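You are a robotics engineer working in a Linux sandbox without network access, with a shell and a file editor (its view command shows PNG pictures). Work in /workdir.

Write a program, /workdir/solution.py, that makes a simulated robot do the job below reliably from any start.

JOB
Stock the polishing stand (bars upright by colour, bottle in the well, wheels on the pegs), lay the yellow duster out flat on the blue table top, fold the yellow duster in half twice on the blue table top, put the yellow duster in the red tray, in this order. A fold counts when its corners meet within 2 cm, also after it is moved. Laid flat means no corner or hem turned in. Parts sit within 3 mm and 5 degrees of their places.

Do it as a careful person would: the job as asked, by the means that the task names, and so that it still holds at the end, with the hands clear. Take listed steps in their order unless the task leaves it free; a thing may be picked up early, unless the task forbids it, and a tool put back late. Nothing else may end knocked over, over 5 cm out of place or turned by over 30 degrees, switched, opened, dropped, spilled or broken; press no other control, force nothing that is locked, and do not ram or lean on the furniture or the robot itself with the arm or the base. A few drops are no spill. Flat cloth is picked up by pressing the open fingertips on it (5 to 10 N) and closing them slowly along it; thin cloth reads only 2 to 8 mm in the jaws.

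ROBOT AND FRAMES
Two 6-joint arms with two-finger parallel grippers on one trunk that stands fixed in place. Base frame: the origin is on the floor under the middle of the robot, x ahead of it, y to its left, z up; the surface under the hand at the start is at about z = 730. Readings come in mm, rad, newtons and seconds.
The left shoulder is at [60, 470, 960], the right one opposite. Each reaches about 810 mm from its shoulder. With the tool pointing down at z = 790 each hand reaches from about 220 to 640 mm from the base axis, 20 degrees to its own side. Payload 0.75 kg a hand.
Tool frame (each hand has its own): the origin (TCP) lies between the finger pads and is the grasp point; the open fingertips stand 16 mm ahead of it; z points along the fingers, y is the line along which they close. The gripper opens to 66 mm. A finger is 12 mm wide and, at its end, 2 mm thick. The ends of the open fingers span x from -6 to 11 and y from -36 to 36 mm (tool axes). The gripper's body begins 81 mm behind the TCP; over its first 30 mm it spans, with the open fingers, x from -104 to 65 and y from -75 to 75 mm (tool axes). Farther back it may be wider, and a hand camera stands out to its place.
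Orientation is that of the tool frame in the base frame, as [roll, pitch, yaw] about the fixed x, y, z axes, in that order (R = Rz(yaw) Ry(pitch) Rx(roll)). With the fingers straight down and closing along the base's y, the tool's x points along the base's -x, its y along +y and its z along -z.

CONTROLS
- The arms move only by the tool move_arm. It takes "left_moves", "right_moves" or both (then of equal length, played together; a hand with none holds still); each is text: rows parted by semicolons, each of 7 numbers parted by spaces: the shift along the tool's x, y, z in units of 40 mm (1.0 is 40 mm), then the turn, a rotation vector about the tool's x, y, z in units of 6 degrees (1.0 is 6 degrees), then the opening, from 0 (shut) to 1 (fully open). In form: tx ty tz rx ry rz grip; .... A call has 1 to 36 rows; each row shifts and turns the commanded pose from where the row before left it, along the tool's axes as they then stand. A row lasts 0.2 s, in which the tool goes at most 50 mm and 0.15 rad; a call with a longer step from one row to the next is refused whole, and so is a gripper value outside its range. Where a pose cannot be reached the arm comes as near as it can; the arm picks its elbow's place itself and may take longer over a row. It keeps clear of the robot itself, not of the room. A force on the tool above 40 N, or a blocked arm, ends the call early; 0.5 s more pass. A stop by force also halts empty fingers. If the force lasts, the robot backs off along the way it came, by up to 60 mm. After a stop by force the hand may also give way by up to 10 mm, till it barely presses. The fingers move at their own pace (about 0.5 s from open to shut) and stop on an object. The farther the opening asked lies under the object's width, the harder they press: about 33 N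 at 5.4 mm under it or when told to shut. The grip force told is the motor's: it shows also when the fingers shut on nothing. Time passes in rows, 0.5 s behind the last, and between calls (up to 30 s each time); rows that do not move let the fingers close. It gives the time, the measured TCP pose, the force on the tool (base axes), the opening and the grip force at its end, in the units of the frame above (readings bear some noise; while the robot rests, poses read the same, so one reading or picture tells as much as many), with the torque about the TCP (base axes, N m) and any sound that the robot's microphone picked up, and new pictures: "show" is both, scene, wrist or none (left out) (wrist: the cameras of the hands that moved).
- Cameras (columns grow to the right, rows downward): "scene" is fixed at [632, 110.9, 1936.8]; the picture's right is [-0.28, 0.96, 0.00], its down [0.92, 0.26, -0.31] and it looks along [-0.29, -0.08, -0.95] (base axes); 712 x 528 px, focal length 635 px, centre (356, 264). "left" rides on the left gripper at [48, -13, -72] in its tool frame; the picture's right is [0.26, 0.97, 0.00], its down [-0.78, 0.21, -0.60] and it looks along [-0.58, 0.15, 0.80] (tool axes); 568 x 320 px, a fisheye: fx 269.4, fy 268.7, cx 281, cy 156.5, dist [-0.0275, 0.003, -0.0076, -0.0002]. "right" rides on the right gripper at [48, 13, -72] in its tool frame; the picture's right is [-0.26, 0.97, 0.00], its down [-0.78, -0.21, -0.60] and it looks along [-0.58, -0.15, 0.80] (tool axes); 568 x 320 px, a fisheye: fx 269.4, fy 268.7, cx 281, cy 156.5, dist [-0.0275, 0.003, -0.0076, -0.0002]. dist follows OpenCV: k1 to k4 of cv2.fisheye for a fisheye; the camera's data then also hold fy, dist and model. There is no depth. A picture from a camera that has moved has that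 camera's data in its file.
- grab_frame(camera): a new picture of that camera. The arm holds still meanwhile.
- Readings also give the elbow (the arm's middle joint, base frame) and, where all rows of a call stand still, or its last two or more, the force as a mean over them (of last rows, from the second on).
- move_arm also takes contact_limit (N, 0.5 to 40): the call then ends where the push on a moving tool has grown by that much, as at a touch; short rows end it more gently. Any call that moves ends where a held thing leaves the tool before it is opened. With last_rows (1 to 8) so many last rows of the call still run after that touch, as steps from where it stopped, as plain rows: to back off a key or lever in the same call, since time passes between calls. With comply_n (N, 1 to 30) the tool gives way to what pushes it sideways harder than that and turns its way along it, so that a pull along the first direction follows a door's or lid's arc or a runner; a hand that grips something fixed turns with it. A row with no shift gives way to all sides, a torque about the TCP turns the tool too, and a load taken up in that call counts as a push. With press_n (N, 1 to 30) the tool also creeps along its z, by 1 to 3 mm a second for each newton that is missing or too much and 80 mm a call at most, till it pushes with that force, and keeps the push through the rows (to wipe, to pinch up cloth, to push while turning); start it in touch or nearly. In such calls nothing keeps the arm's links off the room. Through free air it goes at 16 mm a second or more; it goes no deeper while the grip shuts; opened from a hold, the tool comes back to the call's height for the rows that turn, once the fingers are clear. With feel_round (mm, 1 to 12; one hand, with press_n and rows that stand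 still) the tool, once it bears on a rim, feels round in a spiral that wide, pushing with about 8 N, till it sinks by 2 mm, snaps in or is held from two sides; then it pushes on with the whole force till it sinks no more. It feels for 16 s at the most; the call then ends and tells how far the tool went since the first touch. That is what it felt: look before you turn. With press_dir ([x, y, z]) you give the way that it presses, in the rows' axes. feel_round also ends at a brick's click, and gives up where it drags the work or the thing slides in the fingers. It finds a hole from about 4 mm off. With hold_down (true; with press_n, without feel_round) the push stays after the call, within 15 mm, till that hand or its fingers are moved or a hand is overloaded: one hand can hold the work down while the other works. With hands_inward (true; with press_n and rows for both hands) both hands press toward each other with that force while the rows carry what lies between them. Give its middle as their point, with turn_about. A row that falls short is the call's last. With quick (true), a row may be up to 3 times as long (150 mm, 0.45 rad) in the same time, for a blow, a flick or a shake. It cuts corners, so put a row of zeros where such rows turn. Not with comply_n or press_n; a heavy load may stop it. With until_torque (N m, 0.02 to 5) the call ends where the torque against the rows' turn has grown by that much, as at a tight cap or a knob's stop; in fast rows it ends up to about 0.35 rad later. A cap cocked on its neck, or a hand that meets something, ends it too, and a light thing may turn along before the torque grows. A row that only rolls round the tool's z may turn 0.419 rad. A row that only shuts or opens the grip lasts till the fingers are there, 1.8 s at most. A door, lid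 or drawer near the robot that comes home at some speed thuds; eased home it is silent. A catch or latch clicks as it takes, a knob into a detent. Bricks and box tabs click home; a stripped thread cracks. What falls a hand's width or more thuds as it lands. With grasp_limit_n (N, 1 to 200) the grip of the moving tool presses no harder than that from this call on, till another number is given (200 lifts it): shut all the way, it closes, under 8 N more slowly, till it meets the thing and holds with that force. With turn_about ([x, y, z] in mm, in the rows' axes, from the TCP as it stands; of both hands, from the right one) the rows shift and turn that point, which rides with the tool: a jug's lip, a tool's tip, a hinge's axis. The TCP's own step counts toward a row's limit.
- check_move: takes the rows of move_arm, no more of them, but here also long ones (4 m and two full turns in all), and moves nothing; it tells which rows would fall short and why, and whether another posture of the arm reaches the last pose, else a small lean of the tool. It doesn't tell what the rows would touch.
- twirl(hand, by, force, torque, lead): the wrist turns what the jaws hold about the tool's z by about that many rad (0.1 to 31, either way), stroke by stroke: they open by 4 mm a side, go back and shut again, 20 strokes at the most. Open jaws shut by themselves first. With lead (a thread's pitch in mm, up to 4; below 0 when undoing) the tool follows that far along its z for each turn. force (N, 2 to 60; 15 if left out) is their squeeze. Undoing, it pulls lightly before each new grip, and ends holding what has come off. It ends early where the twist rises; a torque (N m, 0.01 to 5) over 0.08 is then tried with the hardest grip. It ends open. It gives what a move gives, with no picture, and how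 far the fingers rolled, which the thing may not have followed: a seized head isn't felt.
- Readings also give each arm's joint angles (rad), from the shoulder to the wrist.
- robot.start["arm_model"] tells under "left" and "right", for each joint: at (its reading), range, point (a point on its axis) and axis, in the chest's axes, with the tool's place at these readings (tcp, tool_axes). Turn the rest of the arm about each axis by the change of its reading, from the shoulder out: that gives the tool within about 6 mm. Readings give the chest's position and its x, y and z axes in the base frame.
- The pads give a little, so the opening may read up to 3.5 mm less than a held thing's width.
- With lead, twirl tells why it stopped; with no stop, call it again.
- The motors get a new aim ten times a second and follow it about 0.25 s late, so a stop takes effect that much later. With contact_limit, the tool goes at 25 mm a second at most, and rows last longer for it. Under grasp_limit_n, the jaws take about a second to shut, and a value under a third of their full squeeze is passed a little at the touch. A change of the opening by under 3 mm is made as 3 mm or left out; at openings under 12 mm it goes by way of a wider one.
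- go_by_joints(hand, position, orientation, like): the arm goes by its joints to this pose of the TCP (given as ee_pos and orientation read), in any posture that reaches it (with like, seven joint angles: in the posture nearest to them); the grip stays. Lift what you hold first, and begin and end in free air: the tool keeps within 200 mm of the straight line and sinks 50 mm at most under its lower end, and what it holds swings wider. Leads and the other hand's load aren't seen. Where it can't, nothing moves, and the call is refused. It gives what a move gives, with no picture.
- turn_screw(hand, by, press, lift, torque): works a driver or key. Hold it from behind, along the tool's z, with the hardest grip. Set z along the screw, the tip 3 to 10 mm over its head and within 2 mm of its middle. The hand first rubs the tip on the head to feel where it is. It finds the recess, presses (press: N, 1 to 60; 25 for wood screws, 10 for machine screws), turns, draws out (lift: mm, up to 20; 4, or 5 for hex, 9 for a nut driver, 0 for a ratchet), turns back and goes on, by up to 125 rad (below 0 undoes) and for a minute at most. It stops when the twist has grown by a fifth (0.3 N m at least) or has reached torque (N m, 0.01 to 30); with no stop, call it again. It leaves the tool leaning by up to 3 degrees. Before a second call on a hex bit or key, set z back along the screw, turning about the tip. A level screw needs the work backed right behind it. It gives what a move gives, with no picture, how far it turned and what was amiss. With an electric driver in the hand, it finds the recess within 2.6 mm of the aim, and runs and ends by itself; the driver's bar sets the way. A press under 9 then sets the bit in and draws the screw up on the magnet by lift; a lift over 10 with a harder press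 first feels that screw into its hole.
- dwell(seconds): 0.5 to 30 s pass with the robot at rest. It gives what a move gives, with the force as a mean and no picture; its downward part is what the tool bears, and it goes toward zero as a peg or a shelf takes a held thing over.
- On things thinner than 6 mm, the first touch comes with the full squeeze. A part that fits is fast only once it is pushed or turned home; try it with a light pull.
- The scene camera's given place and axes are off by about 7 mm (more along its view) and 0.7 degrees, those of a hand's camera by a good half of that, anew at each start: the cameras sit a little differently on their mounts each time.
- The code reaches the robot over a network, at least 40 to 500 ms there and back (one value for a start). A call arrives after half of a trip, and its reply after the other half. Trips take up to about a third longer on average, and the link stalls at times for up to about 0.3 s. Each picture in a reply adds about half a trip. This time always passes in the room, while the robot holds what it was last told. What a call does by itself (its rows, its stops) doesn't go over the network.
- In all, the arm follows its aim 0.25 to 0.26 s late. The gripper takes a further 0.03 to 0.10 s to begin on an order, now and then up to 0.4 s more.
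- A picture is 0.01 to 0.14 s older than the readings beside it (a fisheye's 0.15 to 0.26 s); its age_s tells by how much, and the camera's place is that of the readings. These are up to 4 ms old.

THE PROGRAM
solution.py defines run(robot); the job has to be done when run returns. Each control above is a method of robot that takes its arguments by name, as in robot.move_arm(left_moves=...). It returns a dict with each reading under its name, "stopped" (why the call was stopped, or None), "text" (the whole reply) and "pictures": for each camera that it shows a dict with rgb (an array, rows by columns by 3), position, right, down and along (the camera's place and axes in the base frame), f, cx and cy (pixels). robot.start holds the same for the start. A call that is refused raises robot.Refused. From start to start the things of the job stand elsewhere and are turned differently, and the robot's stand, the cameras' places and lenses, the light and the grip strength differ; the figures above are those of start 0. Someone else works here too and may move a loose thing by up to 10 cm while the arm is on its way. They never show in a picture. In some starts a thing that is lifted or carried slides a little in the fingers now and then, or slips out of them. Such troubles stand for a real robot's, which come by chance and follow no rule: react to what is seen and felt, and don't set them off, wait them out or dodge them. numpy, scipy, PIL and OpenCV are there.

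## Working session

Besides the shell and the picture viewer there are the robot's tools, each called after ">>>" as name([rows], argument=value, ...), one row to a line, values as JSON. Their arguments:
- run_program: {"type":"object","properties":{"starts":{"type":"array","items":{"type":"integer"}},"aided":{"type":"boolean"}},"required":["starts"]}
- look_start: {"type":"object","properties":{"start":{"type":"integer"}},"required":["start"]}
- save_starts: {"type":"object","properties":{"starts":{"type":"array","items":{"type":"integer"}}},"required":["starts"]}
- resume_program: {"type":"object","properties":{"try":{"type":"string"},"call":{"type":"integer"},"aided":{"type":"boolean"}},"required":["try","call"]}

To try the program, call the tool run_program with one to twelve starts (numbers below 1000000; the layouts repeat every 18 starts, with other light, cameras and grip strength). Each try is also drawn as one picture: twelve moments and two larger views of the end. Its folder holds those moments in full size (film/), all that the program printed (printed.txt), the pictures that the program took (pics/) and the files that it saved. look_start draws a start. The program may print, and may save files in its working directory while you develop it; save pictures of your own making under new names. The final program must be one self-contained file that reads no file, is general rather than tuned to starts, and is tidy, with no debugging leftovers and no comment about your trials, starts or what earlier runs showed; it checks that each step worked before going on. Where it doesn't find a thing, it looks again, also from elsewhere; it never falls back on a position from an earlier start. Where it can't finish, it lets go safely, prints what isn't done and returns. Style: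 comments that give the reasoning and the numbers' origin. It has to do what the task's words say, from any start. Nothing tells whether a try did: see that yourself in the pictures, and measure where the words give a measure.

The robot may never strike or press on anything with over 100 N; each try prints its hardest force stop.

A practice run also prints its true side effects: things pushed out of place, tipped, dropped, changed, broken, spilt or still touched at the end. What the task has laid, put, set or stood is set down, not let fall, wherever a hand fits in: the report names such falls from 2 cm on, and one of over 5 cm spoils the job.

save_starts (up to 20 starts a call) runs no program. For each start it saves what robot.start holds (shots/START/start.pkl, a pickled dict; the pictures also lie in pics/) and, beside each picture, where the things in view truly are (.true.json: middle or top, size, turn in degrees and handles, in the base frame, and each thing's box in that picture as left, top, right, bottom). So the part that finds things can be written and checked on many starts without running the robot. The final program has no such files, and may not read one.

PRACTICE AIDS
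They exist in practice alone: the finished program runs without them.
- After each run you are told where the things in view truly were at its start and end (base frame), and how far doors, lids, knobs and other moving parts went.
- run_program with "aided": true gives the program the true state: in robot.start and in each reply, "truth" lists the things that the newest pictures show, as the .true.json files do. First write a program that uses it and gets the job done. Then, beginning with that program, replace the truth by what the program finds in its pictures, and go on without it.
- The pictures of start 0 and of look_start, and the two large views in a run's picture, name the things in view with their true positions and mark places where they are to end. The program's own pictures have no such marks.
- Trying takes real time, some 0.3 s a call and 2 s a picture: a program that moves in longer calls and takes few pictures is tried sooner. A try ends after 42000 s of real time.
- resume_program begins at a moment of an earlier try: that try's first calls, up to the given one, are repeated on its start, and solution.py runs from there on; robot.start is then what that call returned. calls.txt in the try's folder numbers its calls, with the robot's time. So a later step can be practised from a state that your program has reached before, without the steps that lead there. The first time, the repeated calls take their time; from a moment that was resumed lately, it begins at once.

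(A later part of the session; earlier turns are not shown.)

```bash
cd /workdir/sim; python3 - <<'E'
import json,numpy as np
L=[json.loads(l) for l in open('j11.log')]
B=['far','R','lead','lean','pitch','elead','elean','epitch','over','speed','late','tug','back']
g=np.array([l['g3'] for l in L]); A=np.array([[l[x] for x in B] for l in L])
print(dict(zip(B,A[g<np.percentile(g,25)].mean(0).round(1).tolist())))
for l in L[-30:]: print(l['k'],l['line'])
E
cat /workdir/src/10_arm.py | sed -n 1,218p
```

```text
{'far': 46.7, 'R': 133.8, 'lead': 21.3, 'lean': 5.3, 'pitch': 2.8, 'elead': 9.8, 'elean': 19.6, 'epitch': 0.5, 'over': 9.6, 'speed': 22.6, 'late': -1.2, 'tug': 3.1, 'back': -3.2}
7 =  [[68, -76, 4], [82, -51, 5], [86, -41, 7], [70, -70, 1]] top 31 GAP [39 39] [152. 149.] t 533
8 =  [[74, -70, 1], [72, -77, 4], [65, -61, 6], [74, -46, 8]] top 30 GAP [31 31] [147. 151.] t 536
6 =  [[72, -69, 1], [69, -78, 3], [74, -74, 6], [77, -65, 8]] top 24 GAP [16 15] [149. 150.] t 539
4 =  [[73, -71, 1], [65, -79, 3], [73, -71, 5], [78, -59, 7]] top 37 GAP [24 24] [148. 150.] t 541
4 =  [[75, -51, 1], [73, -58, 3], [70, -73, 4], [75, -63, 7]] top 36 GAP [23 23] [147. 144.] t 543
8 =  [[74, -70, 1], [72, -76, 3], [66, -74, 6], [71, -64, 8]] top 24 GAP [13 12] [147. 150.] t 546
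4 =  [[73, -70, 1], [72, -76, 3], [68, -76, 6], [76, -64, 8]] top 27 GAP [14 14] [148. 150.] t 550
9 =  [[72, -76, 3], [61, -76, 5], [71, -64, 8], [74, -70, 1]] top 30 GAP [16 16] [147. 149.] t 550
3 =  [[78, -76, 4], [40, -73, 6], [54, -63, 8], [81, -69, 1]] top 28 GAP [41 41] [158. 150.] t 555
7 =  [[72, -76, 3], [59, -75, 5], [71, -61, 8], [74, -71, 1]] top 29 GAP [18 18] [147. 149.] t 555
4 =  [[73, -69, 1], [71, -77, 3], [72, -76, 6], [76, -67, 8]] top 26 GAP [12 11] [148. 150.] t 559
7 =  [[72, -76, 4], [58, -72, 15], [66, -66, 16], [74, -70, 1]] top 26 GAP [22 16] [147. 149.] t 559
5 =  [[72, -76, 4], [55, -76, 6], [69, -61, 8], [74, -71, 1]] top 30 GAP [21 21] [147. 149.] t 563
10 =  [[73, -70, 1], [72, -76, 3], [66, -76, 6], [74, -63, 8]] top 27 GAP [15 15] [147. 150.] t 564
2 =  [[74, -67, 4], [72, -75, 1], [74, -71, 12], [68, -73, 8]] top 21 GAP [11  8] [147. 149.] t 567
3 =  [[67, -78, 3], [72, -75, 5], [79, -63, 8], [71, -70, 1]] top 34 GAP [20 20] [150. 150.] t 569
2 =  [[63, -56, 4], [60, -64, 1], [71, -48, 34], [71, -52, 15]] top 37 GAP [39 19] [155. 146.] t 570
1 =  [[80, -76, 4], [28, -65, 6], [51, -47, 8], [83, -70, 1]] top 34 GAP [55 55] [160. 152.] t 575
9 =  [[73, -76, 4], [47, -74, 6], [62, -60, 8], [76, -71, 1]] top 27 GAP [29 29] [151. 149.] t 576
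5 =  [[72, -76, 3], [60, -75, 5], [73, -61, 8], [74, -71, 1]] top 30 GAP [19 19] [146. 149.] t 580
11 =  [[71, -77, 3], [53, -74, 6], [68, -59, 7], [74, -71, 1]] top 29 GAP [21 21] [147. 149.] t 582
0 =  [[74, -70, 1], [73, -75, 3], [72, -74, 6], [73, -65, 8]] top 23 GAP [11 10] [146. 149.] t 584
8 =  [[74, -82, 1], [71, -89, 4], [66, -40, 6], [73, -27, 8]] top 25 GAP [63 63] [147. 175.] t 589
3 =  [[71, -77, 4], [58, -77, 6], [70, -64, 8], [74, -70, 1]] top 32 GAP [18 18] [146. 150.] t 590
6 =  [[70, -48, 1], [68, -55, 3], [74, -75, 1], [78, -67, 5]] top 35 GAP [28 28] [149. 151.] t 594
1 =  [[56, -79, 3], [74, -76, 3], [82, -66, 6], [59, -72, 1]] top 31 GAP [29 29] [157. 148.] t 596
10 =  [[70, -70, 1], [69, -78, 3], [77, -69, 6], [81, -57, 8]] top 25 GAP [25 24] [151. 151.] t 598
0 =  [[71, -71, 1], [70, -75, 3], [76, -72, 6], [79, -59, 8]] top 24 GAP [19 18] [150. 148.] t 602
0 =  [[73, -71, 1], [73, -74, 4], [73, -70, 6], [53, -71, 8]] top 32 GAP [21 20] [147. 148.] t 604
5 =  [[72, -76, 3], [53, -75, 5], [66, -61, 8], [74, -71, 1]] top 29 GAP [21 21] [147. 149.] t 608
# ---------------------------------------------------------------- arms

ROW_MM, ROW_RAD = 48.0, 0.145           # just under what a row may do


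class Arm:
    """One arm. Its joint angles are taken in the right arm's sense and always with the elbow up."""

    def __init__(self, name, start):
        self.name = name
        model = start["arm_model"][name]
        points, chest = np.array(model["point"]), np.array([0.0, 0.0, start["chest position"][2]])
        upper = points[3] - points[1]
        self.shoulder = points[1] + chest
        self.upper, self.fore = norm(upper), norm(points[5] - points[3])
        self.hand = norm(np.array(model["tcp"]) - points[5])
        self.crook = np.arctan2(norm(upper[:2]), upper[2]) - model["at"][1]
        ranges = np.delete(np.array(model["range"]), 2, axis=0)
        # Stay off the joints' ends, off the stretched elbow and off the straight wrist.
        self.low = np.maximum(ranges[:, 0] + 0.08, [-9, -9, self.crook + 0.27, -2.0, 0.2, -9])
        self.high = np.minimum(ranges[:, 1] - 0.06, [9, 9, 2.75, 2.0, 9, 9])
        self.offset = np.zeros(6)       # true joint angles less their readings, found by calibration
        self.side = np.zeros(6)         # the way each joint last moved, -1 to 1
        self.slack = np.zeros(3)        # how far the aim lies inside what the hand presses on
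        self.aim_R = DOWN.copy()        # rows are given in the commanded axes; they start straight down
        self.opening = FULL_OPEN
        self.read(start)

    def read(self, reply):
        turn = Rotation.from_euler("xyz", reply[self.name + "_orientation"]).as_matrix()
        self.read_pose = Pose(reply[self.name + "_ee_pos"], turn)
        self.read_q = self.solve(self.read_pose)
        self.width = reply[self.name + "_width"]
        self.force = np.array(reply[self.name + "_contact_force"])

    @property
    def q(self):
        return self.read_q + self.offset

    @property
    def pose(self):
        return self.forward(self.q)

    def joints_at(self, q):
        """Elbow and wrist."""
        heading = rot_z(q[0])
        elbow = self.shoulder + heading @ rot_y(q[1] + self.crook)[:, 2] * self.upper
        return elbow, elbow + heading @ rot_y(q[1] + q[2])[:, 2] * self.fore

    def forward(self, q):
        R = rot_z(q[0]) @ rot_y(q[1] + q[2]) @ rot_z(q[3]) @ rot_y(q[4]) @ rot_z(q[5])
        return Pose(self.joints_at(q)[1] + self.hand * R[:, 2], R)

    def solve(self, pose):
        """Joint angles for a tool pose; beyond its reach the arm comes out stretched."""
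        w = pose.p - self.hand * pose.R[:, 2] - self.shoulder
        cos_bend = (w @ w - self.upper ** 2 - self.fore ** 2) / (2 * self.upper * self.fore)
        bend = np.arccos(np.clip(cos_bend, -1, 1))
        slope = np.arctan2(np.hypot(w[0], w[1]), w[2])
        slope -= np.arctan2(self.fore * np.sin(bend), self.upper + self.fore * np.cos(bend))
        heading = np.arctan2(w[1], w[0])
        M = (rot_z(heading) @ rot_y(slope + bend)).T @ pose.R
        return np.array([heading, slope - self.crook, bend + self.crook, np.arctan2(M[1, 2], M[0, 2]),
                         np.arccos(np.clip(M[2, 2], -1, 1)), np.arctan2(M[2, 1], -M[2, 0])])

    def room(self, pose):
        """How far the joint nearest to its limit stays off it; below zero the pose is out of reach."""
        q = self.solve(pose)
        return min((q - self.low).min(), (self.high - q).min())

    def play(self, q):
        """How far friction leaves each joint behind its aim: half the gap between the step responses
        in the two directions. It grows with the load, so at the shoulder with the wrist's reach."""
        reach = norm((self.joints_at(q)[1] - self.shoulder)[:2])
        return np.array([2.2, 2.5 + 0.028 * reach, 4.0, 2.0, 2.0, 1.0]) * 1e-3

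    def aims(self, path):
        """Poses to command so that the true hand runs through `path`, friction allowed for."""
        last, side = self.q, self.side.copy()
        poses, sides = [self.forward(self.read_q + self.play(last) * side).moved(self.slack)], [side]
        for pose in path:
            q = np.clip(self.solve(pose), self.low - 0.05, self.high + 0.05)
            side = np.clip(side + (q - last) / 1e-3, -1, 1)     # a step of 2 mrad counts as a reversal
            poses.append(self.forward(q - self.offset + self.play(q) * side))
            sides.append(side)
            last = q
        return poses, sides

    def swing(self, goal, here=None, speed=34.0):
        """A path through free air: the TCP on a straight line, the wrist unwinding as its joints must."""
        here = here or self.pose
        q0, q1 = self.solve(here), self.solve(goal)

        def along(part):
            by_joints = self.forward(q0 + part * (q1 - q0))
            return Pose(here.p + part * (goal.p - here.p), by_joints.R)

        steps = [along(part) for part in np.linspace(0, 1, 9)]
        if min(self.room(pose) for pose in steps[1:-1]) < min(0.0, self.room(here)):
            def along(part):
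                return self.forward(q0 + part * (q1 - q0))
            steps = [along(part) for part in np.linspace(0, 1, 9)]
        return [along(part) for part in eased(rows_needed(steps, speed))]


def rows_needed(poses, speed):
    pairs = list(zip(poses, poses[1:]))
    return max(sum(norm(b.p - a.p) for a, b in pairs) / speed,
               sum(norm(rotvec(b.R @ a.R.T)) for a, b in pairs) / 0.11)


def eased(rows):
    """Fractions of a way that takes `rows` rows at full speed, with a soft start and stop."""
    count = int(np.ceil(rows + (1.5 if rows > 1 else 0.5)))
    index = np.arange(count) + 0.5
    pace = np.minimum(1.0, np.minimum(index, count - index) / 1.5)
    return np.cumsum(pace) / pace.sum()


def line(start, goal, speed=30.0):
    """A straight path, `speed` mm a row at the most."""
    return [start.toward(goal, part) for part in eased(rows_needed([start, goal], speed))]


def through(poses, speed=30.0):
    return [pose for a, b in zip(poses, poses[1:]) for pose in line(a, b, speed)]


class Mover:
    """Plays paths of true tool poses on the robot."""

    def __init__(self, robot):
        self.robot = robot
        self.left, self.right = Arm("left", robot.start), Arm("right", robot.start)
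        self.arms = (self.left, self.right)

    def other(self, arm):
        return self.left if arm is self.right else self.right

    def play(self, paths, openings=None, pressing=False, **options):
        """Run {arm: poses}. `openings` gives an arm one width, or one for each pose.

        With `pressing` the path ends against something. Returns why the robot stopped, or None.
        """
        count = max(len(path) for path in paths.values())
        tracks = {}
        for arm, path in paths.items():
            widths = list(np.atleast_1d((openings or {}).get(arm, arm.opening)))
            widths += widths[-1:] * (count - len(widths))
            tracks[arm] = (*arm.aims(list(path) + [path[-1]] * (count - len(path))), widths)
        rows = {arm: [] for arm in paths}
        for i in range(count):
            pieces = max(max(norm(aims[i + 1].p - aims[i].p) / ROW_MM,
                             norm(rotvec(aims[i + 1].R @ aims[i].R.T)) / ROW_RAD)
                         for aims, _, _ in tracks.values())
            pieces = int(pieces / (3 if options.get("quick") else 1)) + 1
            for arm, (aims, sides, widths) in tracks.items():
                step = ((aims[i + 1].p - aims[i].p) / pieces, rotvec(aims[i + 1].R @ aims[i].R.T) / pieces)
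                rows[arm] += [(*step, widths[i], sides[i + 1])] * pieces
        stopped = None
        for first in range(0, len(next(iter(rows.values()))), 36):
            stopped = self.send({arm: rows[arm][first:first + 36] for arm in paths}, options)
            if stopped:
                break
        for arm, path in paths.items():
            short = path[-1].p[2] - arm.pose.p[2]
            arm.slack = min(0.0, short) * UP if pressing and not stopped else np.zeros(3)
        return stopped

    def send(self, rows, options):
        texts, turns = {}, {}
        for arm, steps in rows.items():
            R, lines, turns[arm] = arm.aim_R, [], []
            for shift, turn, width, _ in steps:
                numbers = [*(R.T @ shift / 40), *(R.T @ turn / (6 * DEG)), np.clip(width / FULL_OPEN, 0, 1)]
                lines.append(" ".join("%.5f" % number for number in numbers))
                R = rot(turn) @ R
                turns[arm].append(R)
            texts[arm.name + "_moves"] = ";".join(lines)
        reply = self.robot.move_arm(**texts, **options)
        for arm in self.arms:
            arm.read(reply)
        for arm, steps in rows.items():
            done = -1
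            if reply["stopped"]:
                words = reply["stopped"].replace(":", " ").replace(",", " ").split()
                numbers = [int(b) for a, b in zip(words, words[1:]) if a == "row" and b.isdigit()]
                done = min(numbers[0], len(steps)) - 1 if numbers else -1
            arm.aim_R, arm.opening, arm.side = turns[arm][done], steps[done][2], steps[done][3]
            if norm(rotvec(arm.aim_R @ arm.read_pose.R.T)) > 5 * DEG:
                arm.aim_R = arm.read_pose.R     # the robot has taken its aim back to where it stands
        return reply["stopped"]

    def go(self, arm, *goals, speed=30.0, opening=None, **options):
        """Straight lines through the goals."""
        openings = None if opening is None else {arm: opening}
        return self.play({arm: through([arm.pose, *goals], speed)}, openings, **options)

    def hold_still(self, openings, rows=1, **options):
        """Rows without motion, in which the fingers go to {arm: width, or one width for each row}."""
        steps = {arm: [(np.zeros(3), np.zeros(3), width, arm.side) for width in np.resize(widths, rows)]
                 for arm, widths in openings.items()}
        return self.send(steps, options)

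    def press(self, arm, force, way):
        """Creep straight down, by about `way` mm, till the hand pushes with `force`."""
        rows = min(36, int(max(0.0, way) / 3.2) + 4)        # through the air it creeps 16 mm a second
        self.play({arm: [arm.pose.raised(-1.5)] * rows}, pressing=True,
                  press_n=force, press_dir=list(arm.aim_R.T @ -UP))

    def settle(self, goals, within=1.2, tries=3):
        """Correct what friction has left between the hands and their goals."""
        for _ in range(tries):
            off = {arm: [goal] for arm, goal in goals.items()
                   if norm((arm.pose.p - goal.p) * [1, 1, 0.5]) > within}
            if not off:
                return
            self.play(off)
```

```bash
cd /workdir; cat >> dev/folds.py <<'E'
PAGE = dict(far=46, R=136, lead=20, lean=5, pitch=3, elead=10, elean=20, epitch=0, over=9, speed=20, tug=3)
def from_here(arm, path, rows=5):
    """blend the hand's present tilt out over the first rows"""
    off = rotvec(arm.pose.R @ path[0].R.T); out = []
    for k, p in enumerate(path):
        R = rot(off * max(0, 1 - k / rows)) @ p.R; out.append(Pose(p(PINCH) - R @ PINCH, R))
    return out
def f12(w, cloth, spy=False, **k):
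    go = w.let_go; w.let_go = lambda *a: None
    try: w.fold_across(cloth)
    finally: del w.let_go
    arm = w.left; l, r = tips(w.left), tips(w.right)
    w.let_go(w.right); w.park(w.right)
    if spy: peek(w, 'strip')
    O = (l + r)[:2] / 2; ahead = -left_of(unit((l - r)[:2])); w.spine = O, ahead; note('O', O, 'l', l, 'r', r)
    path = from_here(arm, page_path(l, O, ahead, **{**PAGE, **k})); note('room', min(arm.room(p) for p in path))
    w.bear({arm: path})
    if spy: peek(w, 'down')
    w.let_go(arm)
E
echo "f12(w,c,spy=True); c=rel(w,'f12'); G(PEEK=True); report(w,'s',c,True); checkpoint(w)" > dev/queue.txt; ./b.sh main_k5; cat dev/exp.py; cat dev/o.sh; cat dev/tv.py dev/hm.py dev/raw.py
```

```text
def queued():
    lines = open('/workdir/dev/queue.txt').read().strip().split('\n')
    open('/workdir/dev/queue.txt', 'w').write('\n'.join(lines[1:]) + '\n'); note('JOB', lines[0]); return lines[0]
#!/bin/sh
cd /workdir; date +%H:%M; for d in $(ls -d runs/* | tail -${1:-1}); do echo $d; grep -v -E 'CHECKPOINT|pressed|resumed|= start' $d/out.txt | sed -E 's/ [0-9]+s [0-9]+w\]//; s/, /,/g; s/ open [0-9.]+//; s/CLOTH //' | cut -c1-190; done
"""python3 dev/tv.py cols res x0,x1 half_y run:nums ... : top views centred on the cloth, true corners marked"""
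import sys,re,os; sys.path.insert(0,'/workdir/dev')
from off import *
def topview(v,res,hx,hy,h=2,centre=None):
    t=[t for t in v.truth or [] if t['name']=='yellow duster']
    c=np.array(t[0]['own_corners']) if t else None
    m=cloth_in(v).frame()[0] if centre is None else centre
    xs=np.arange(-hx,hx,res)+m[0]; ys=np.arange(-hy,hy,res)+m[1]
    P=np.stack([*np.meshgrid(xs,ys,indexing='ij'),np.full((len(xs),len(ys)),730.+h)],-1)
    px=v.project(P).astype(np.float32)
    im=cv2.remap(v.rgb.astype(np.uint8),px[...,0],px[...,1],cv2.INTER_CUBIC)
    if t and not os.environ.get('NOMARK'):
        for k,p in enumerate(c):
            q=v.lift(v.project(np.array(p)),h); u=(int((q[1]-ys[0])/res),int((q[0]-xs[0])/res))
            cv2.circle(im,u,2,(255,0,255),-1); cv2.putText(im,'%d:%d'%(k,p[2]-730),(u[0]+4,u[1]-3),0,.35,(255,0,255),1)
    return im
if __name__=='__main__':
    ims=[];labels=[]; res=float(sys.argv[2]); hx,hy=map(float,sys.argv[3].split(','))
    for a in sys.argv[4:]:
        run,nums=a.split(':')
        for d in sorted(glob.glob('/workdir/runs/%s'%run) or glob.glob('/workdir/runs/%s*'%run)):
            have=[int(f.split('/v')[-1][:-4]) for f in glob.glob(d+'/v*.pkl')]
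            if nums.startswith('tag='):
                ns=[int(l[1:].split()[0]) for l in open(d+'/out.txt') if re.search(r'\] (= )?(%s)\b'%nums[4:].replace(',','|'),l)]
                ns=sorted(set(max(h for h in have if h<=n) for n in ns))
            else: ns=sorted(have) if nums=='all' else [int(n) for n in nums.split(',')]
            for n in ns:
                v=load(d+'/v%03d.pkl'%n)
                if v.name!='scene': continue
                labels.append(d.split('start')[-1]+' %d'%n); ims.append(topview(v,res,hx,hy))
    show(ims,int(sys.argv[1]),1,labels)
"""python3 dev/hm.py run:n,n,n ... height maps"""
from off import *
def grain(v):
    g=np.log(v.rgb@np.array([.2,.5,.3],np.float32)+8); return cv2.GaussianBlur(g,(0,0),0.7)-cv2.GaussianBlur(g,(0,0),2.2)
def relief(views,centre,half=95,res=0.7,hs=np.arange(-4,44,1.0),win=4):
    g=np.arange(-half,half,res); XY=np.dstack(np.meshgrid(centre[0]+g,centre[1]+g,indexing='ij')); G=[np.dstack([grain(v).clip(-.04,.04),grown(v.painted('yellow'),-3)]).astype(np.float32) for v in views]; bl=lambda x: cv2.GaussianBlur(x,(0,0),win/res); S=[]
    for h in hs:
        P=np.dstack([XY,np.full(XY.shape[:2],730+h)]); W=[cv2.remap(a,v.project(P).astype(np.float32),None,cv2.INTER_LINEAR) for a,v in zip(G,views)]; num=den=0
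        for a,b in itertools.combinations(W,2): m=a[...,1]*b[...,1]; num=num+a[...,0]*b[...,0]*m; den=den+(a[...,0]**2+b[...,0]**2)/2*m
        S.append(bl(num)/(bl(den)+2e-6))
    S=np.array(S); return XY,hs[S.argmax(0)],S.max(0)
if __name__=='__main__':
  ims=[]
  for arg in sys.argv[1:]:
    run,ns=arg.split(':'); V=[load('/workdir/runs/%s/v%03d.pkl'%(run,int(n))) for n in ns.split(',')]; t=[t for t in V[0].truth if t['name']=='yellow duster'][0]
    XY,H,S=relief(V,np.mean(t['own_corners'],0)[:2]+(-65,72)); print(arg,np.percentile(S[60:-60,60:-60],[10,50,90]).round(2).tolist())
    im=(cv2.applyColorMap(np.clip((H+2)*8,0,255).astype(np.uint8),cv2.COLORMAP_TURBO)[...,::-1]*(S>0.3)[...,None]).astype(np.uint8).copy()
    dots(im,((np.array(t['own_corners'])[:,:2]-XY[0,0])/0.7)[:,::-1],r=2); ims.append(np.hstack([img(V[len(V)//2])[::-1,::-1],cv2.resize(im,(320,320))]))
  show(ims,1,0.8)
"""python3 dev/raw.py cols scale run:nums : raw pictures (scene cropped round the cloth)"""
import sys; sys.path.insert(0,'/workdir/dev')
from off import *
ims=[];labels=[]
for a in sys.argv[3:]:
    run,nums=a.split(':'); d=glob.glob('/workdir/runs/%s*'%run)[0]
    fs=sorted(glob.glob(d+'/v*.pkl')) if nums=='all' else [d+'/v%03d.pkl'%int(n) for n in nums.split(',')]
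    for f in fs:
        v=load(f); labels.append(run+' '+f[-7:-4]); im=img(v)
        for t in v.truth or []:
            if t['name']=='yellow duster':
                for k,c in enumerate(t['own_corners']):
                    u=v.project(np.array(c)); dots(im,u,r=2); cv2.putText(im,str(k),(int(u[0])+4,int(u[1])-3),0,.4,(255,0,255),1)
        if v.name=='scene':
            tx,ty=v.d['given']['table'][:2]; u=v.project(np.array([380,ty,800.])).astype(int)
            x0=int(np.clip(u[0]-190,0,712-380)); y0=int(np.clip(u[1]-107,0,528-214)); im=cv2.resize(im[y0:y0+214,x0:x0+380],(568,320),interpolation=cv2.INTER_CUBIC)
        ims.append(im)
show(ims,int(sys.argv[1]),float(sys.argv[2]),labels)
```

>>> resume_program(try="124_start64", call=255, aided=true)

```text
start 64: the program ran to its end; ended at 689 s after 30 calls; force stops 0; side effects: none; picture: runs/133_start64/film.png
truly, at the start (base frame, mm): compound bar middle [349.0, -170.0, 766.0], turned 67.0 degrees; compound bar middle [390.0, -274.0, 766.0], turned -53.0 degrees; compound bar middle [391.0, -39.0, 766.0], turned -106.0 degrees; felt wheel middle [259.0, -108.0, 739.0], turned 2.0 degrees; felt wheel middle [256.0, -188.0, 739.0], turned 94.0 degrees; felt wheel middle [317.0, -275.0, 739.0], turned 72.0 degrees; polish bottle middle [299.0, -360.0, 770.0], turned -42.0 degrees; yellow duster middle [465.0, 96.0, 748.0], its own corners [[476.0, 79.0, 731.0], [472.0, -24.0, 731.0], [410.0, 76.0, 790.0], [486.0, 240.0, 731.0]], 27% lying open; blue table top top [442.0, 80.0, 730.0], turned 90.0 degrees; red tray top [400.0, 375.0, 734.0], turned 90.0 degrees
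truly, at the end (base frame, mm): compound bar middle [512.0, -142.0, 774.0], turned 90.0 degrees; compound bar middle [512.0, -202.0, 774.0], turned 90.0 degrees; compound bar middle [512.0, -263.0, 774.0], turned -90.0 degrees; felt wheel middle [450.0, -314.0, 747.0], turned 150.0 degrees; felt wheel middle [450.0, -230.0, 747.0], turned 105.0 degrees; felt wheel middle [450.0, -146.0, 747.0], turned 43.0 degrees; polish bottle middle [511.0, -329.0, 778.0], turned -23.0 degrees; yellow duster middle [361.0, -13.0, 736.0], its own corners [[405.0, -73.0, 731.0], [427.0, -88.0, 761.0], [411.0, -99.0, 731.0], [407.0, -71.0, 732.0]], 31% lying open; blue table top top [442.0, 80.0, 730.0], turned 90.0 degrees; red tray top [400.0, 375.0, 734.0], turned 90.0 degrees; brown spares box left lid wing middle [282.0, -685.0, 731.0], turned to 0.0 degrees (shut 90.0, open 0.0); brown spares box lid flap middle [378.0, -587.0, 731.0], turned to 0.0 degrees (shut 90.0, open 0.0); brown spares box lid middle [378.0, -688.0, 731.0], turned to 0.0 degrees (shut 90.0, open 0.0); white tray middle [142.0, 682.0, 740.0], turned 0.0 degrees; brown spares box left back ear middle [272.0, -795.0, 731.0], turned to 0.0 degrees (shut 90.0, open 0.0); brown spares box back wall middle [378.0, -795.0, 731.0], turned to -0.0 degrees (shut 90.0, open 0.0)
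truly, parts that move: brown spares box left lid wing turns from 90 (shut) to 0 (open) degrees: 0 at the start, 0 to 0 on the way, 0 at the end; brown spares box lid flap turns from 90 (shut) to 0 (open) degrees: 0 at the start, 0 to 0 on the way, 0 at the end; brown spares box lid turns from 90 (shut) to 0 (open) degrees: 0 at the start, 0 to 0 on the way, 0 at the end; brown spares box left back ear turns from 90 (shut) to 0 (open) degrees: 0 at the start, 0 to 0 on the way, 0 at the end; brown spares box back wall turns from 90 (shut) to 0 (open) degrees: -0 at the start, -0 to -0 on the way, -0 at the end; brown spares box right lid wing turns from 90 (shut) to 0 (open) degrees: 0 at the start, 0 to 0 on the way, 0 at the end
```

```bash
cd /workdir; dev/o.sh 1; ls runs/133_start64; python3 dev/raw.py 2 1 133_start64:all
```

```text
04:01
runs/133_start64
[255 JOB f12(w,c,spy=True); c=rel(w,'f12'); G(PEEK=True); report(w,'s',c,True); checkpoint(w)
[265 pinched both 4.80 4.50
[271 strip [[436,-66,1],[468,228,1],[473,230,2],[435,-63,3]] top 31.00
[271 O [331.4  94.2] l [349.3 231.3 749. ] r [313.6 -42.9 740.5]
[271 room 0.26
[274 down [[397,-74,1],[402,-84,41],[413,-99,1],[399,-73,2]] top 41.00
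[278 = f12 [[54,-43,1],[77,-55,31],[62,-68,1],[56,-41,2]] top 31 GAP [40 28] [159. 168.] short 47 fill 0.959 -6 None
[278 = s [[54,-43,1],[77,-55,31],[62,-68,1],[56,-41,2]] top 31 GAP [40 28] [159. 168.] short 47 fill 0.959 -6 True
[284 SURVEY s [280,282,284]
calls.txt
ck256.pkl
ck278.pkl
ck285.pkl
film
film.png
out.txt
pics
printed.txt
solution.py
v256.pkl
v271.pkl
v274.pkl
v278.pkl
v280.pkl
v282.pkl
v284.pkl
```

View /workdir/v/a.png

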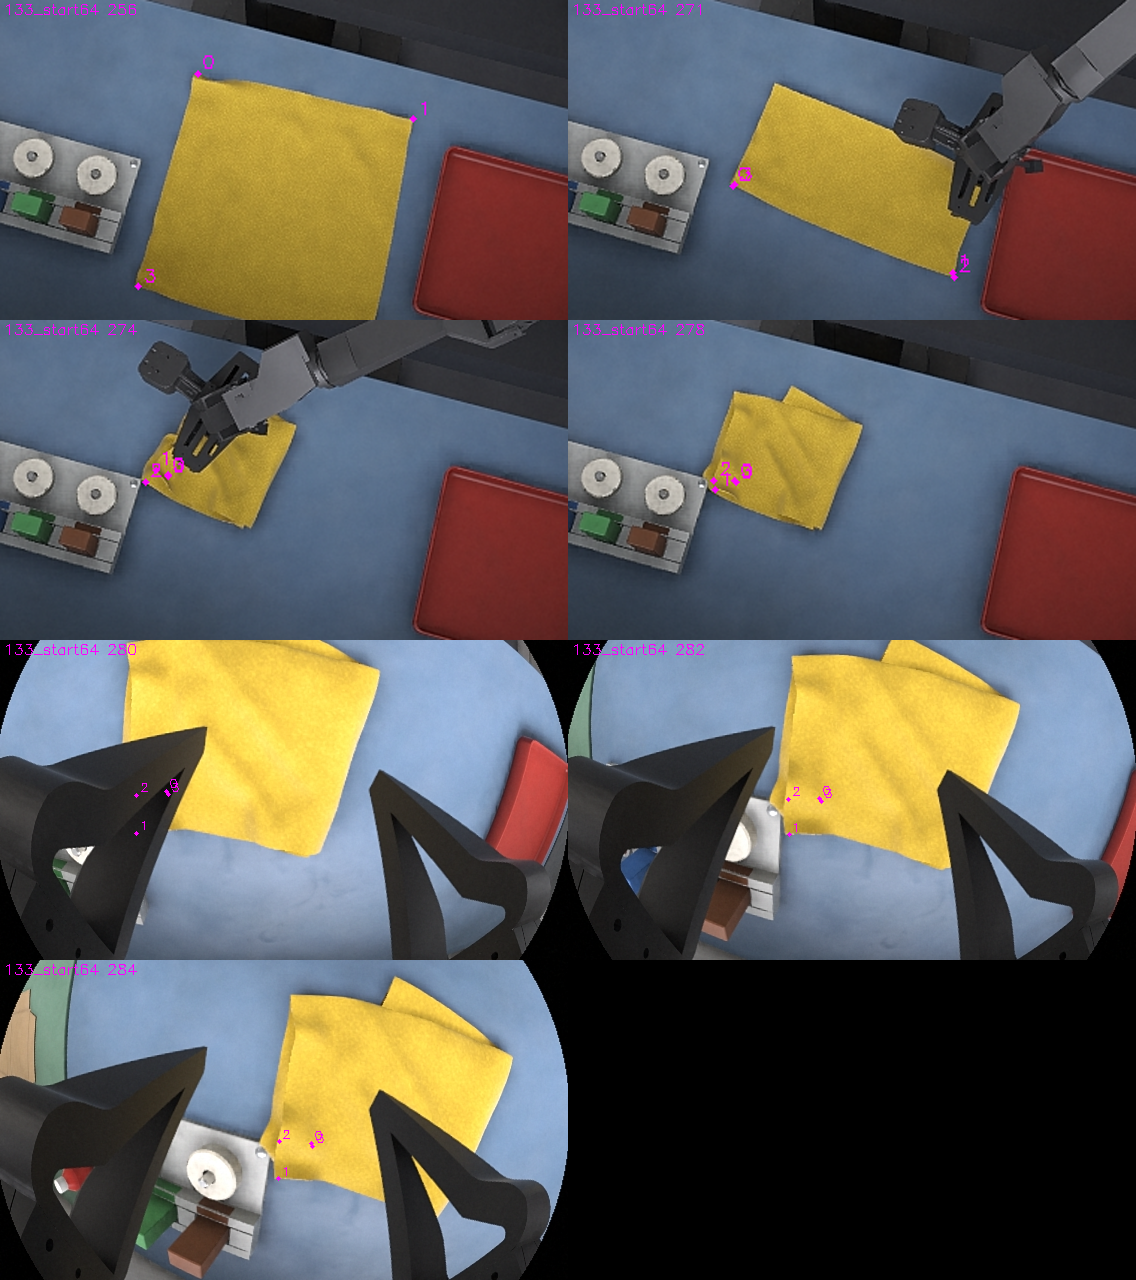

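```bash
cd /workdir; pkill -f sweep.py
cat dev/t70.py; python3 dev/t70.py 2>&1 | tail -5; dev/fq.sh 124 | grep -E "unpat|start" | cut -c1-150 | head -60
```

```text
import sys,re,pickle,glob,numpy as np
np.set_printoptions(suppress=True,precision=0,linewidth=200)
def corners(d,n):
    t=pickle.load(open('%s/v%03d.pkl'%(d,n),'rb'))['truth']
    t=[x for x in t if x['name']=='yellow duster'][0]
    return np.array(t['own_corners'])-(0,0,730)
for d in sorted(glob.glob('runs/%s_start*'%sys.argv[1])):
    prev=None
    for l in open(d+'/out.txt'):
        m=re.match(r'\[(\d+) .*?\] = (\w+) .*?(\[[\d. ]+\]) short',l)
        if not m: continue
        n=int(m.group(1))
        try: c=corners(d,n)
        except Exception as e: continue
        if m.group(2)=='fold_along' and prev is not None:
            o=np.argsort(prev[:,1]); R=o[:2]; L=o[2:]
            way=prev[L,:2].mean(0)-prev[R,:2].mean(0); way/=np.linalg.norm(way); M=np.array([[way[1],-way[0],0],[way[0],way[1],0],[0,0,1]])
            org=prev[L].mean(0)*(1,1,0)
            if np.linalg.norm(c[0]-c[2])<60: print(d[-2:],n,'bottom moved',((c[L]-prev[L])@M.T).round().tolist(),'top at',((c[R]-org)@M.T).round().tolist(),m.group(3))
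        prev=c
Traceback (most recent call last):
  File "/workdir/dev/t70.py", line 7, in <module>
    for d in sorted(glob.glob('runs/%s_start*'%sys.argv[1])):
                                               ~~~~~~~~^^^
IndexError: list index out of range
```

```bash
cd /workdir/sim; cat > e5.py <<'E'
import sys; A=sys.argv[:]; sys.argv=['x','j11']
from sweep import *
import sweep
for P in eval(A[1]):
    r=Rig('124_start64/ck255.pkl',**{**dict(b=.2,yld=45),**P}); w=r.w; w.settle=lambda *a:0; r.park(); r.flat(noise=2,turn=1,seed=1)
    def pk(w,tag): X=r.s.X(); print('  ',tag,r.s.corners().astype(int).tolist(), 'mids',X[[6,78,90,162,84]].astype(int).tolist())
    sweep.peek=pk; print(P)
    try: f12(w,w.duster(),spy=True); r.report('end')
    except Lost: print('lost')
E
(python3 e5.py "[dict(c=16,mut=.7,muc=.7),dict(c=20,mut=.4,muc=.7),dict(c=24,mut=.5,muc=.5)]" > /tmp/a.txt 2>&1 &  python3 e5.py "[dict(c=16,mut=.3,muc=.7),dict(c=28,mut=.7,muc=.7),dict(c=20,mut=.3,muc=.3)]" > /tmp/b.txt 2>&1; wait); cat /tmp/a.txt /tmp/b.txt | grep -v -E "pressed|pinched|room"
```

```text
{'c': 16, 'mut': 0.7, 'muc': 0.7}
   strip [[431, -67, 3], [469, 222, 3], [466, 219, 1], [423, -69, 1]] mids [[290, -49, 22], [450, 77, 3], [444, 75, 1], [348, 237, 31], [309, 95, 20]]
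   O [327.   92.2] l [346.5 230.9 739. ] r [307.5 -46.4 739. ]
   down [[378, -94, 1], [359, -18, 5], [345, -72, 1], [410, -75, 1]] mids [[271, -30, 1], [428, 19, 27], [427, -3, 39], [309, -41, 30], [300, 51, 22]]
= end [[48, -75, 1], [6, -45, 5], [16, -75, 2], [73, -47, 1]] top 51 GAP [67 67] [146. 143.] t 14
{'c': 20, 'mut': 0.4, 'muc': 0.7}
   strip [[430, -67, 3], [469, 222, 3], [465, 219, 1], [422, -68, 1]] mids [[289, -48, 22], [450, 77, 3], [443, 76, 1], [348, 237, 31], [309, 96, 21]]
   O [327.   92.2] l [346.5 230.9 739. ] r [307.5 -46.4 739. ]
   down [[396, -174, 3], [384, -110, 6], [422, -58, 21], [411, -159, 1]] mids [[266, -145, 1], [425, -30, 3], [426, -14, 1], [309, -41, 30], [282, 0, 1]]
= end [[62, -94, 4], [26, -32, 6], [75, 10, 29], [73, -81, 1]] top 46 GAP [108 105] [146. 177.] t 26
{'c': 24, 'mut': 0.5, 'muc': 0.5}
   strip [[424, -68, 3], [469, 220, 3], [466, 220, 1], [422, -68, 1]] mids [[280, -46, 10], [447, 75, 3], [444, 76, 1], [349, 238, 31], [304, 97, 16]]
   O [327.   92.2] l [346.5 230.9 739. ] r [307.5 -46.4 739. ]
   down [[354, -199, 1], [373, -94, 6], [407, -67, 73], [389, -180, 1]] mids [[246, -149, 1], [412, -65, 3], [421, -38, 1], [309, -41, 30], [279, -8, 1]]
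= end [[55, -106, 3], [24, 9, 6], [86, 33, 5], [74, -90, 1]] top 39 GAP [119 119] [147. 197.] t 40
{'c': 16, 'mut': 0.3, 'muc': 0.7}
   strip [[431, -66, 3], [469, 223, 3], [466, 220, 1], [423, -67, 1]] mids [[291, -48, 22], [450, 78, 3], [444, 76, 1], [348, 238, 31], [310, 96, 21]]
   O [327.   92.2] l [346.5 230.9 739. ] r [307.5 -46.4 739. ]
   down [[401, -256, 3], [382, -114, 5], [416, -31, 36], [410, -245, 1]] mids [[264, -240, 1], [415, -110, 3], [416, -99, 1], [309, -41, 30], [271, -95, 4]]
= end [[65, -127, 4], [53, 53, 6], [74, 96, 35], [74, -119, 1]] top 40 GAP [(56, 48), (12, 12)] [146. 247.] t 15
{'c': 28, 'mut': 0.7, 'muc': 0.7}
   strip [[428, -67, 1], [469, 221, 3], [466, 220, 1], [424, -67, 4]] mids [[284, -47, 13], [449, 76, 3], [445, 76, 1], [349, 238, 31], [306, 96, 17]]
   O [327.   92.2] l [346.5 230.9 739. ] r [307.5 -46.4 739. ]
   down [[398, -171, 4], [386, -116, 6], [401, -50, 84], [400, -155, 11]] mids [[260, -133, 1], [431, -29, 3], [432, -17, 1], [310, -41, 30], [290, 6, 6]]
= end [[72, -88, 3], [8, -13, 6], [75, -5, 70], [72, -79, 8]] top 70 GAP [107  99] [146. 174.] t 28
{'c': 20, 'mut': 0.3, 'muc': 0.3}
   strip [[431, -66, 3], [469, 222, 3], [466, 220, 1], [422, -68, 1]] mids [[289, -48, 21], [450, 77, 3], [444, 75, 1], [348, 237, 31], [309, 96, 20]]
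   O [327.   92.2] l [346.5 230.9 739. ] r [307.5 -46.4 739. ]
   down [[404, -253, 3], [386, -112, 6], [410, -37, 61], [419, -242, 1]] mids [[273, -242, 1], [416, -107, 3], [419, -96, 1], [309, -41, 30], [273, -96, 3]]
= end [[69, -113, 4], [70, 34, 6], [78, 55, 8], [73, -108, 1]] top 37 GAP [(22, 22), (7, 7)] [146. 222.] t 41
```

```bash
cd /workdir; for d in runs/124_start*; do echo $d; grep -E "= unpatted" $d/out.txt | sed -E 's/ [0-9]+s [0-9]+w\]//; s/, /,/g; s/= unpatted//; s/short.*//' ; done; python3 dev/tv.py 7 1.1 100,100 "124_start*:tag=unpatted"
```

```text
runs/124_start58
[283  [[75,-63,3],[64,-64,9],[65,-79,10],[31,-73,1]] top 39 GAP [45 45] [150. 158.] 
[418  [[58,-77,6],[51,-77,3],[73,-49,1],[76,-26,14]] top 40 GAP [58 57] [154. 154.] 
[701  [[82,-43,1],[60,-66,28],[62,-91,1],[67,-56,1]] top 31 GAP [52 52] [145. 158.] 
[976  [[41,-52,1],[10,7,1],[68,-60,1],[-14,-54,1]] top 26 GAP [89 89] [137. 151.] 
runs/124_start59
[404  [[51,-72,3],[46,-76,6],[67,-76,3],[68,-71,3]] top 40 GAP [24 23] [137. 143.] 
[706  [[75,-71,22],[62,-77,18],[67,-42,1],[70,-36,5]] top 30 GAP [44 43] [144. 146.] 
runs/124_start60
[339  [[58,-73,1],[33,-51,1],[50,-71,1],[52,-73,2]] top 31 GAP [33 33] [146. 151.] 
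runs/124_start63
[297  [[70,-78,1],[52,-25,1],[43,-60,7],[48,-83,14]] top 46 GAP [59 58] [138. 171.] 
[603  [[52,-82,2],[43,-52,11],[78,-58,3],[54,-73,14]] top 39 GAP [37 36] [152. 156.] 
[924  [[64,-78,12],[46,-25,1],[70,-63,20],[61,-84,12]] top 46 GAP [62 61] [134. 163.] 
runs/124_start64
[300  [[56,-81,11],[55,-76,7],[75,-49,1],[64,-67,4]] top 22 GAP [38 37] [146. 150.] 
[713  [[-41,-23,1],[39,-83,24],[68,-31,10],[-18,-48,6]] top 51 GAP [109 109] [137. 172.] 
[902  [[53,-67,2],[58,-55,27],[74,-73,12],[31,-67,1]] top 27 GAP [45 43] [149. 152.] 
runs/124_start65
[291  [[70,-62,11],[75,-55,1],[70,-70,2],[54,-79,10]] top 22 GAP [33 32] [150. 154.] 
[849  [[63,-19,27],[41,30,5],[-44,30,1],[-21,-121,12]] top 51 GAP [(58,54),(84,84)] [118. 232.] 
[941  [[59,-78,27],[48,-47,4],[73,-46,1],[51,-58,34]] top 34 GAP [43 34] [140. 158.] 
runs/124_start66
[320  [[78,-74,7],[49,11,1],[47,-29,9],[64,-73,1]] top 25 GAP [90 90] [150. 147.] 
[486  [[84,-74,3],[29,-70,8],[65,-64,1],[76,-36,1]] top 44 GAP [59 59] [151. 140.] 
[597  [[76,-58,22],[61,-83,6],[80,-71,6],[66,-31,1]] top 26 GAP [52 52] [142. 162.] 
runs/124_start67
[442  [[76,-55,5],[71,-54,7],[72,-75,7],[44,-68,1]] top 30 GAP [35 35] [146. 149.] 
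runs/124_start68
[677  [[69,-61,13],[52,-33,19],[5,-69,9],[18,-40,1]] top 32 GAP [65 64] [135. 157.] 
[949  [[45,-30,1],[52,-36,16],[52,-96,10],[-6,61,4]] top 55 GAP [114 113] [117. 189.] 
runs/124_start69
[303  [[59,-66,6],[63,-58,6],[50,-66,1],[51,-65,2]] top 42 GAP [16 15] [138. 138.] 
[684  [[69,-58,1],[45,-59,12],[55,-75,25],[52,-61,13]] top 33 GAP [33 24] [147. 153.] 
runs/124_start71
[493  [[45,-75,5],[53,-49,9],[63,-56,2],[49,-79,5]] top 34 GAP [31 31] [140. 161.] 
[642  [[72,-62,3],[65,-41,4],[60,-67,10],[58,-68,7]] top 38 GAP [27 27] [149. 143.] 
runs/124_start79
[444  [[37,-73,2],[43,-73,1],[78,-65,4],[70,-62,5]] top 25 GAP [42 42] [168. 148.] 
[709  [[72,-56,3],[-9,-8,1],[56,-77,10],[67,-56,5]] top 23 GAP [96 95] [148. 152.] 
[953  [[59,-70,16],[64,-59,24],[73,-50,1],[48,-68,4]] top 36 GAP [31 31] [144. 150.] 
```

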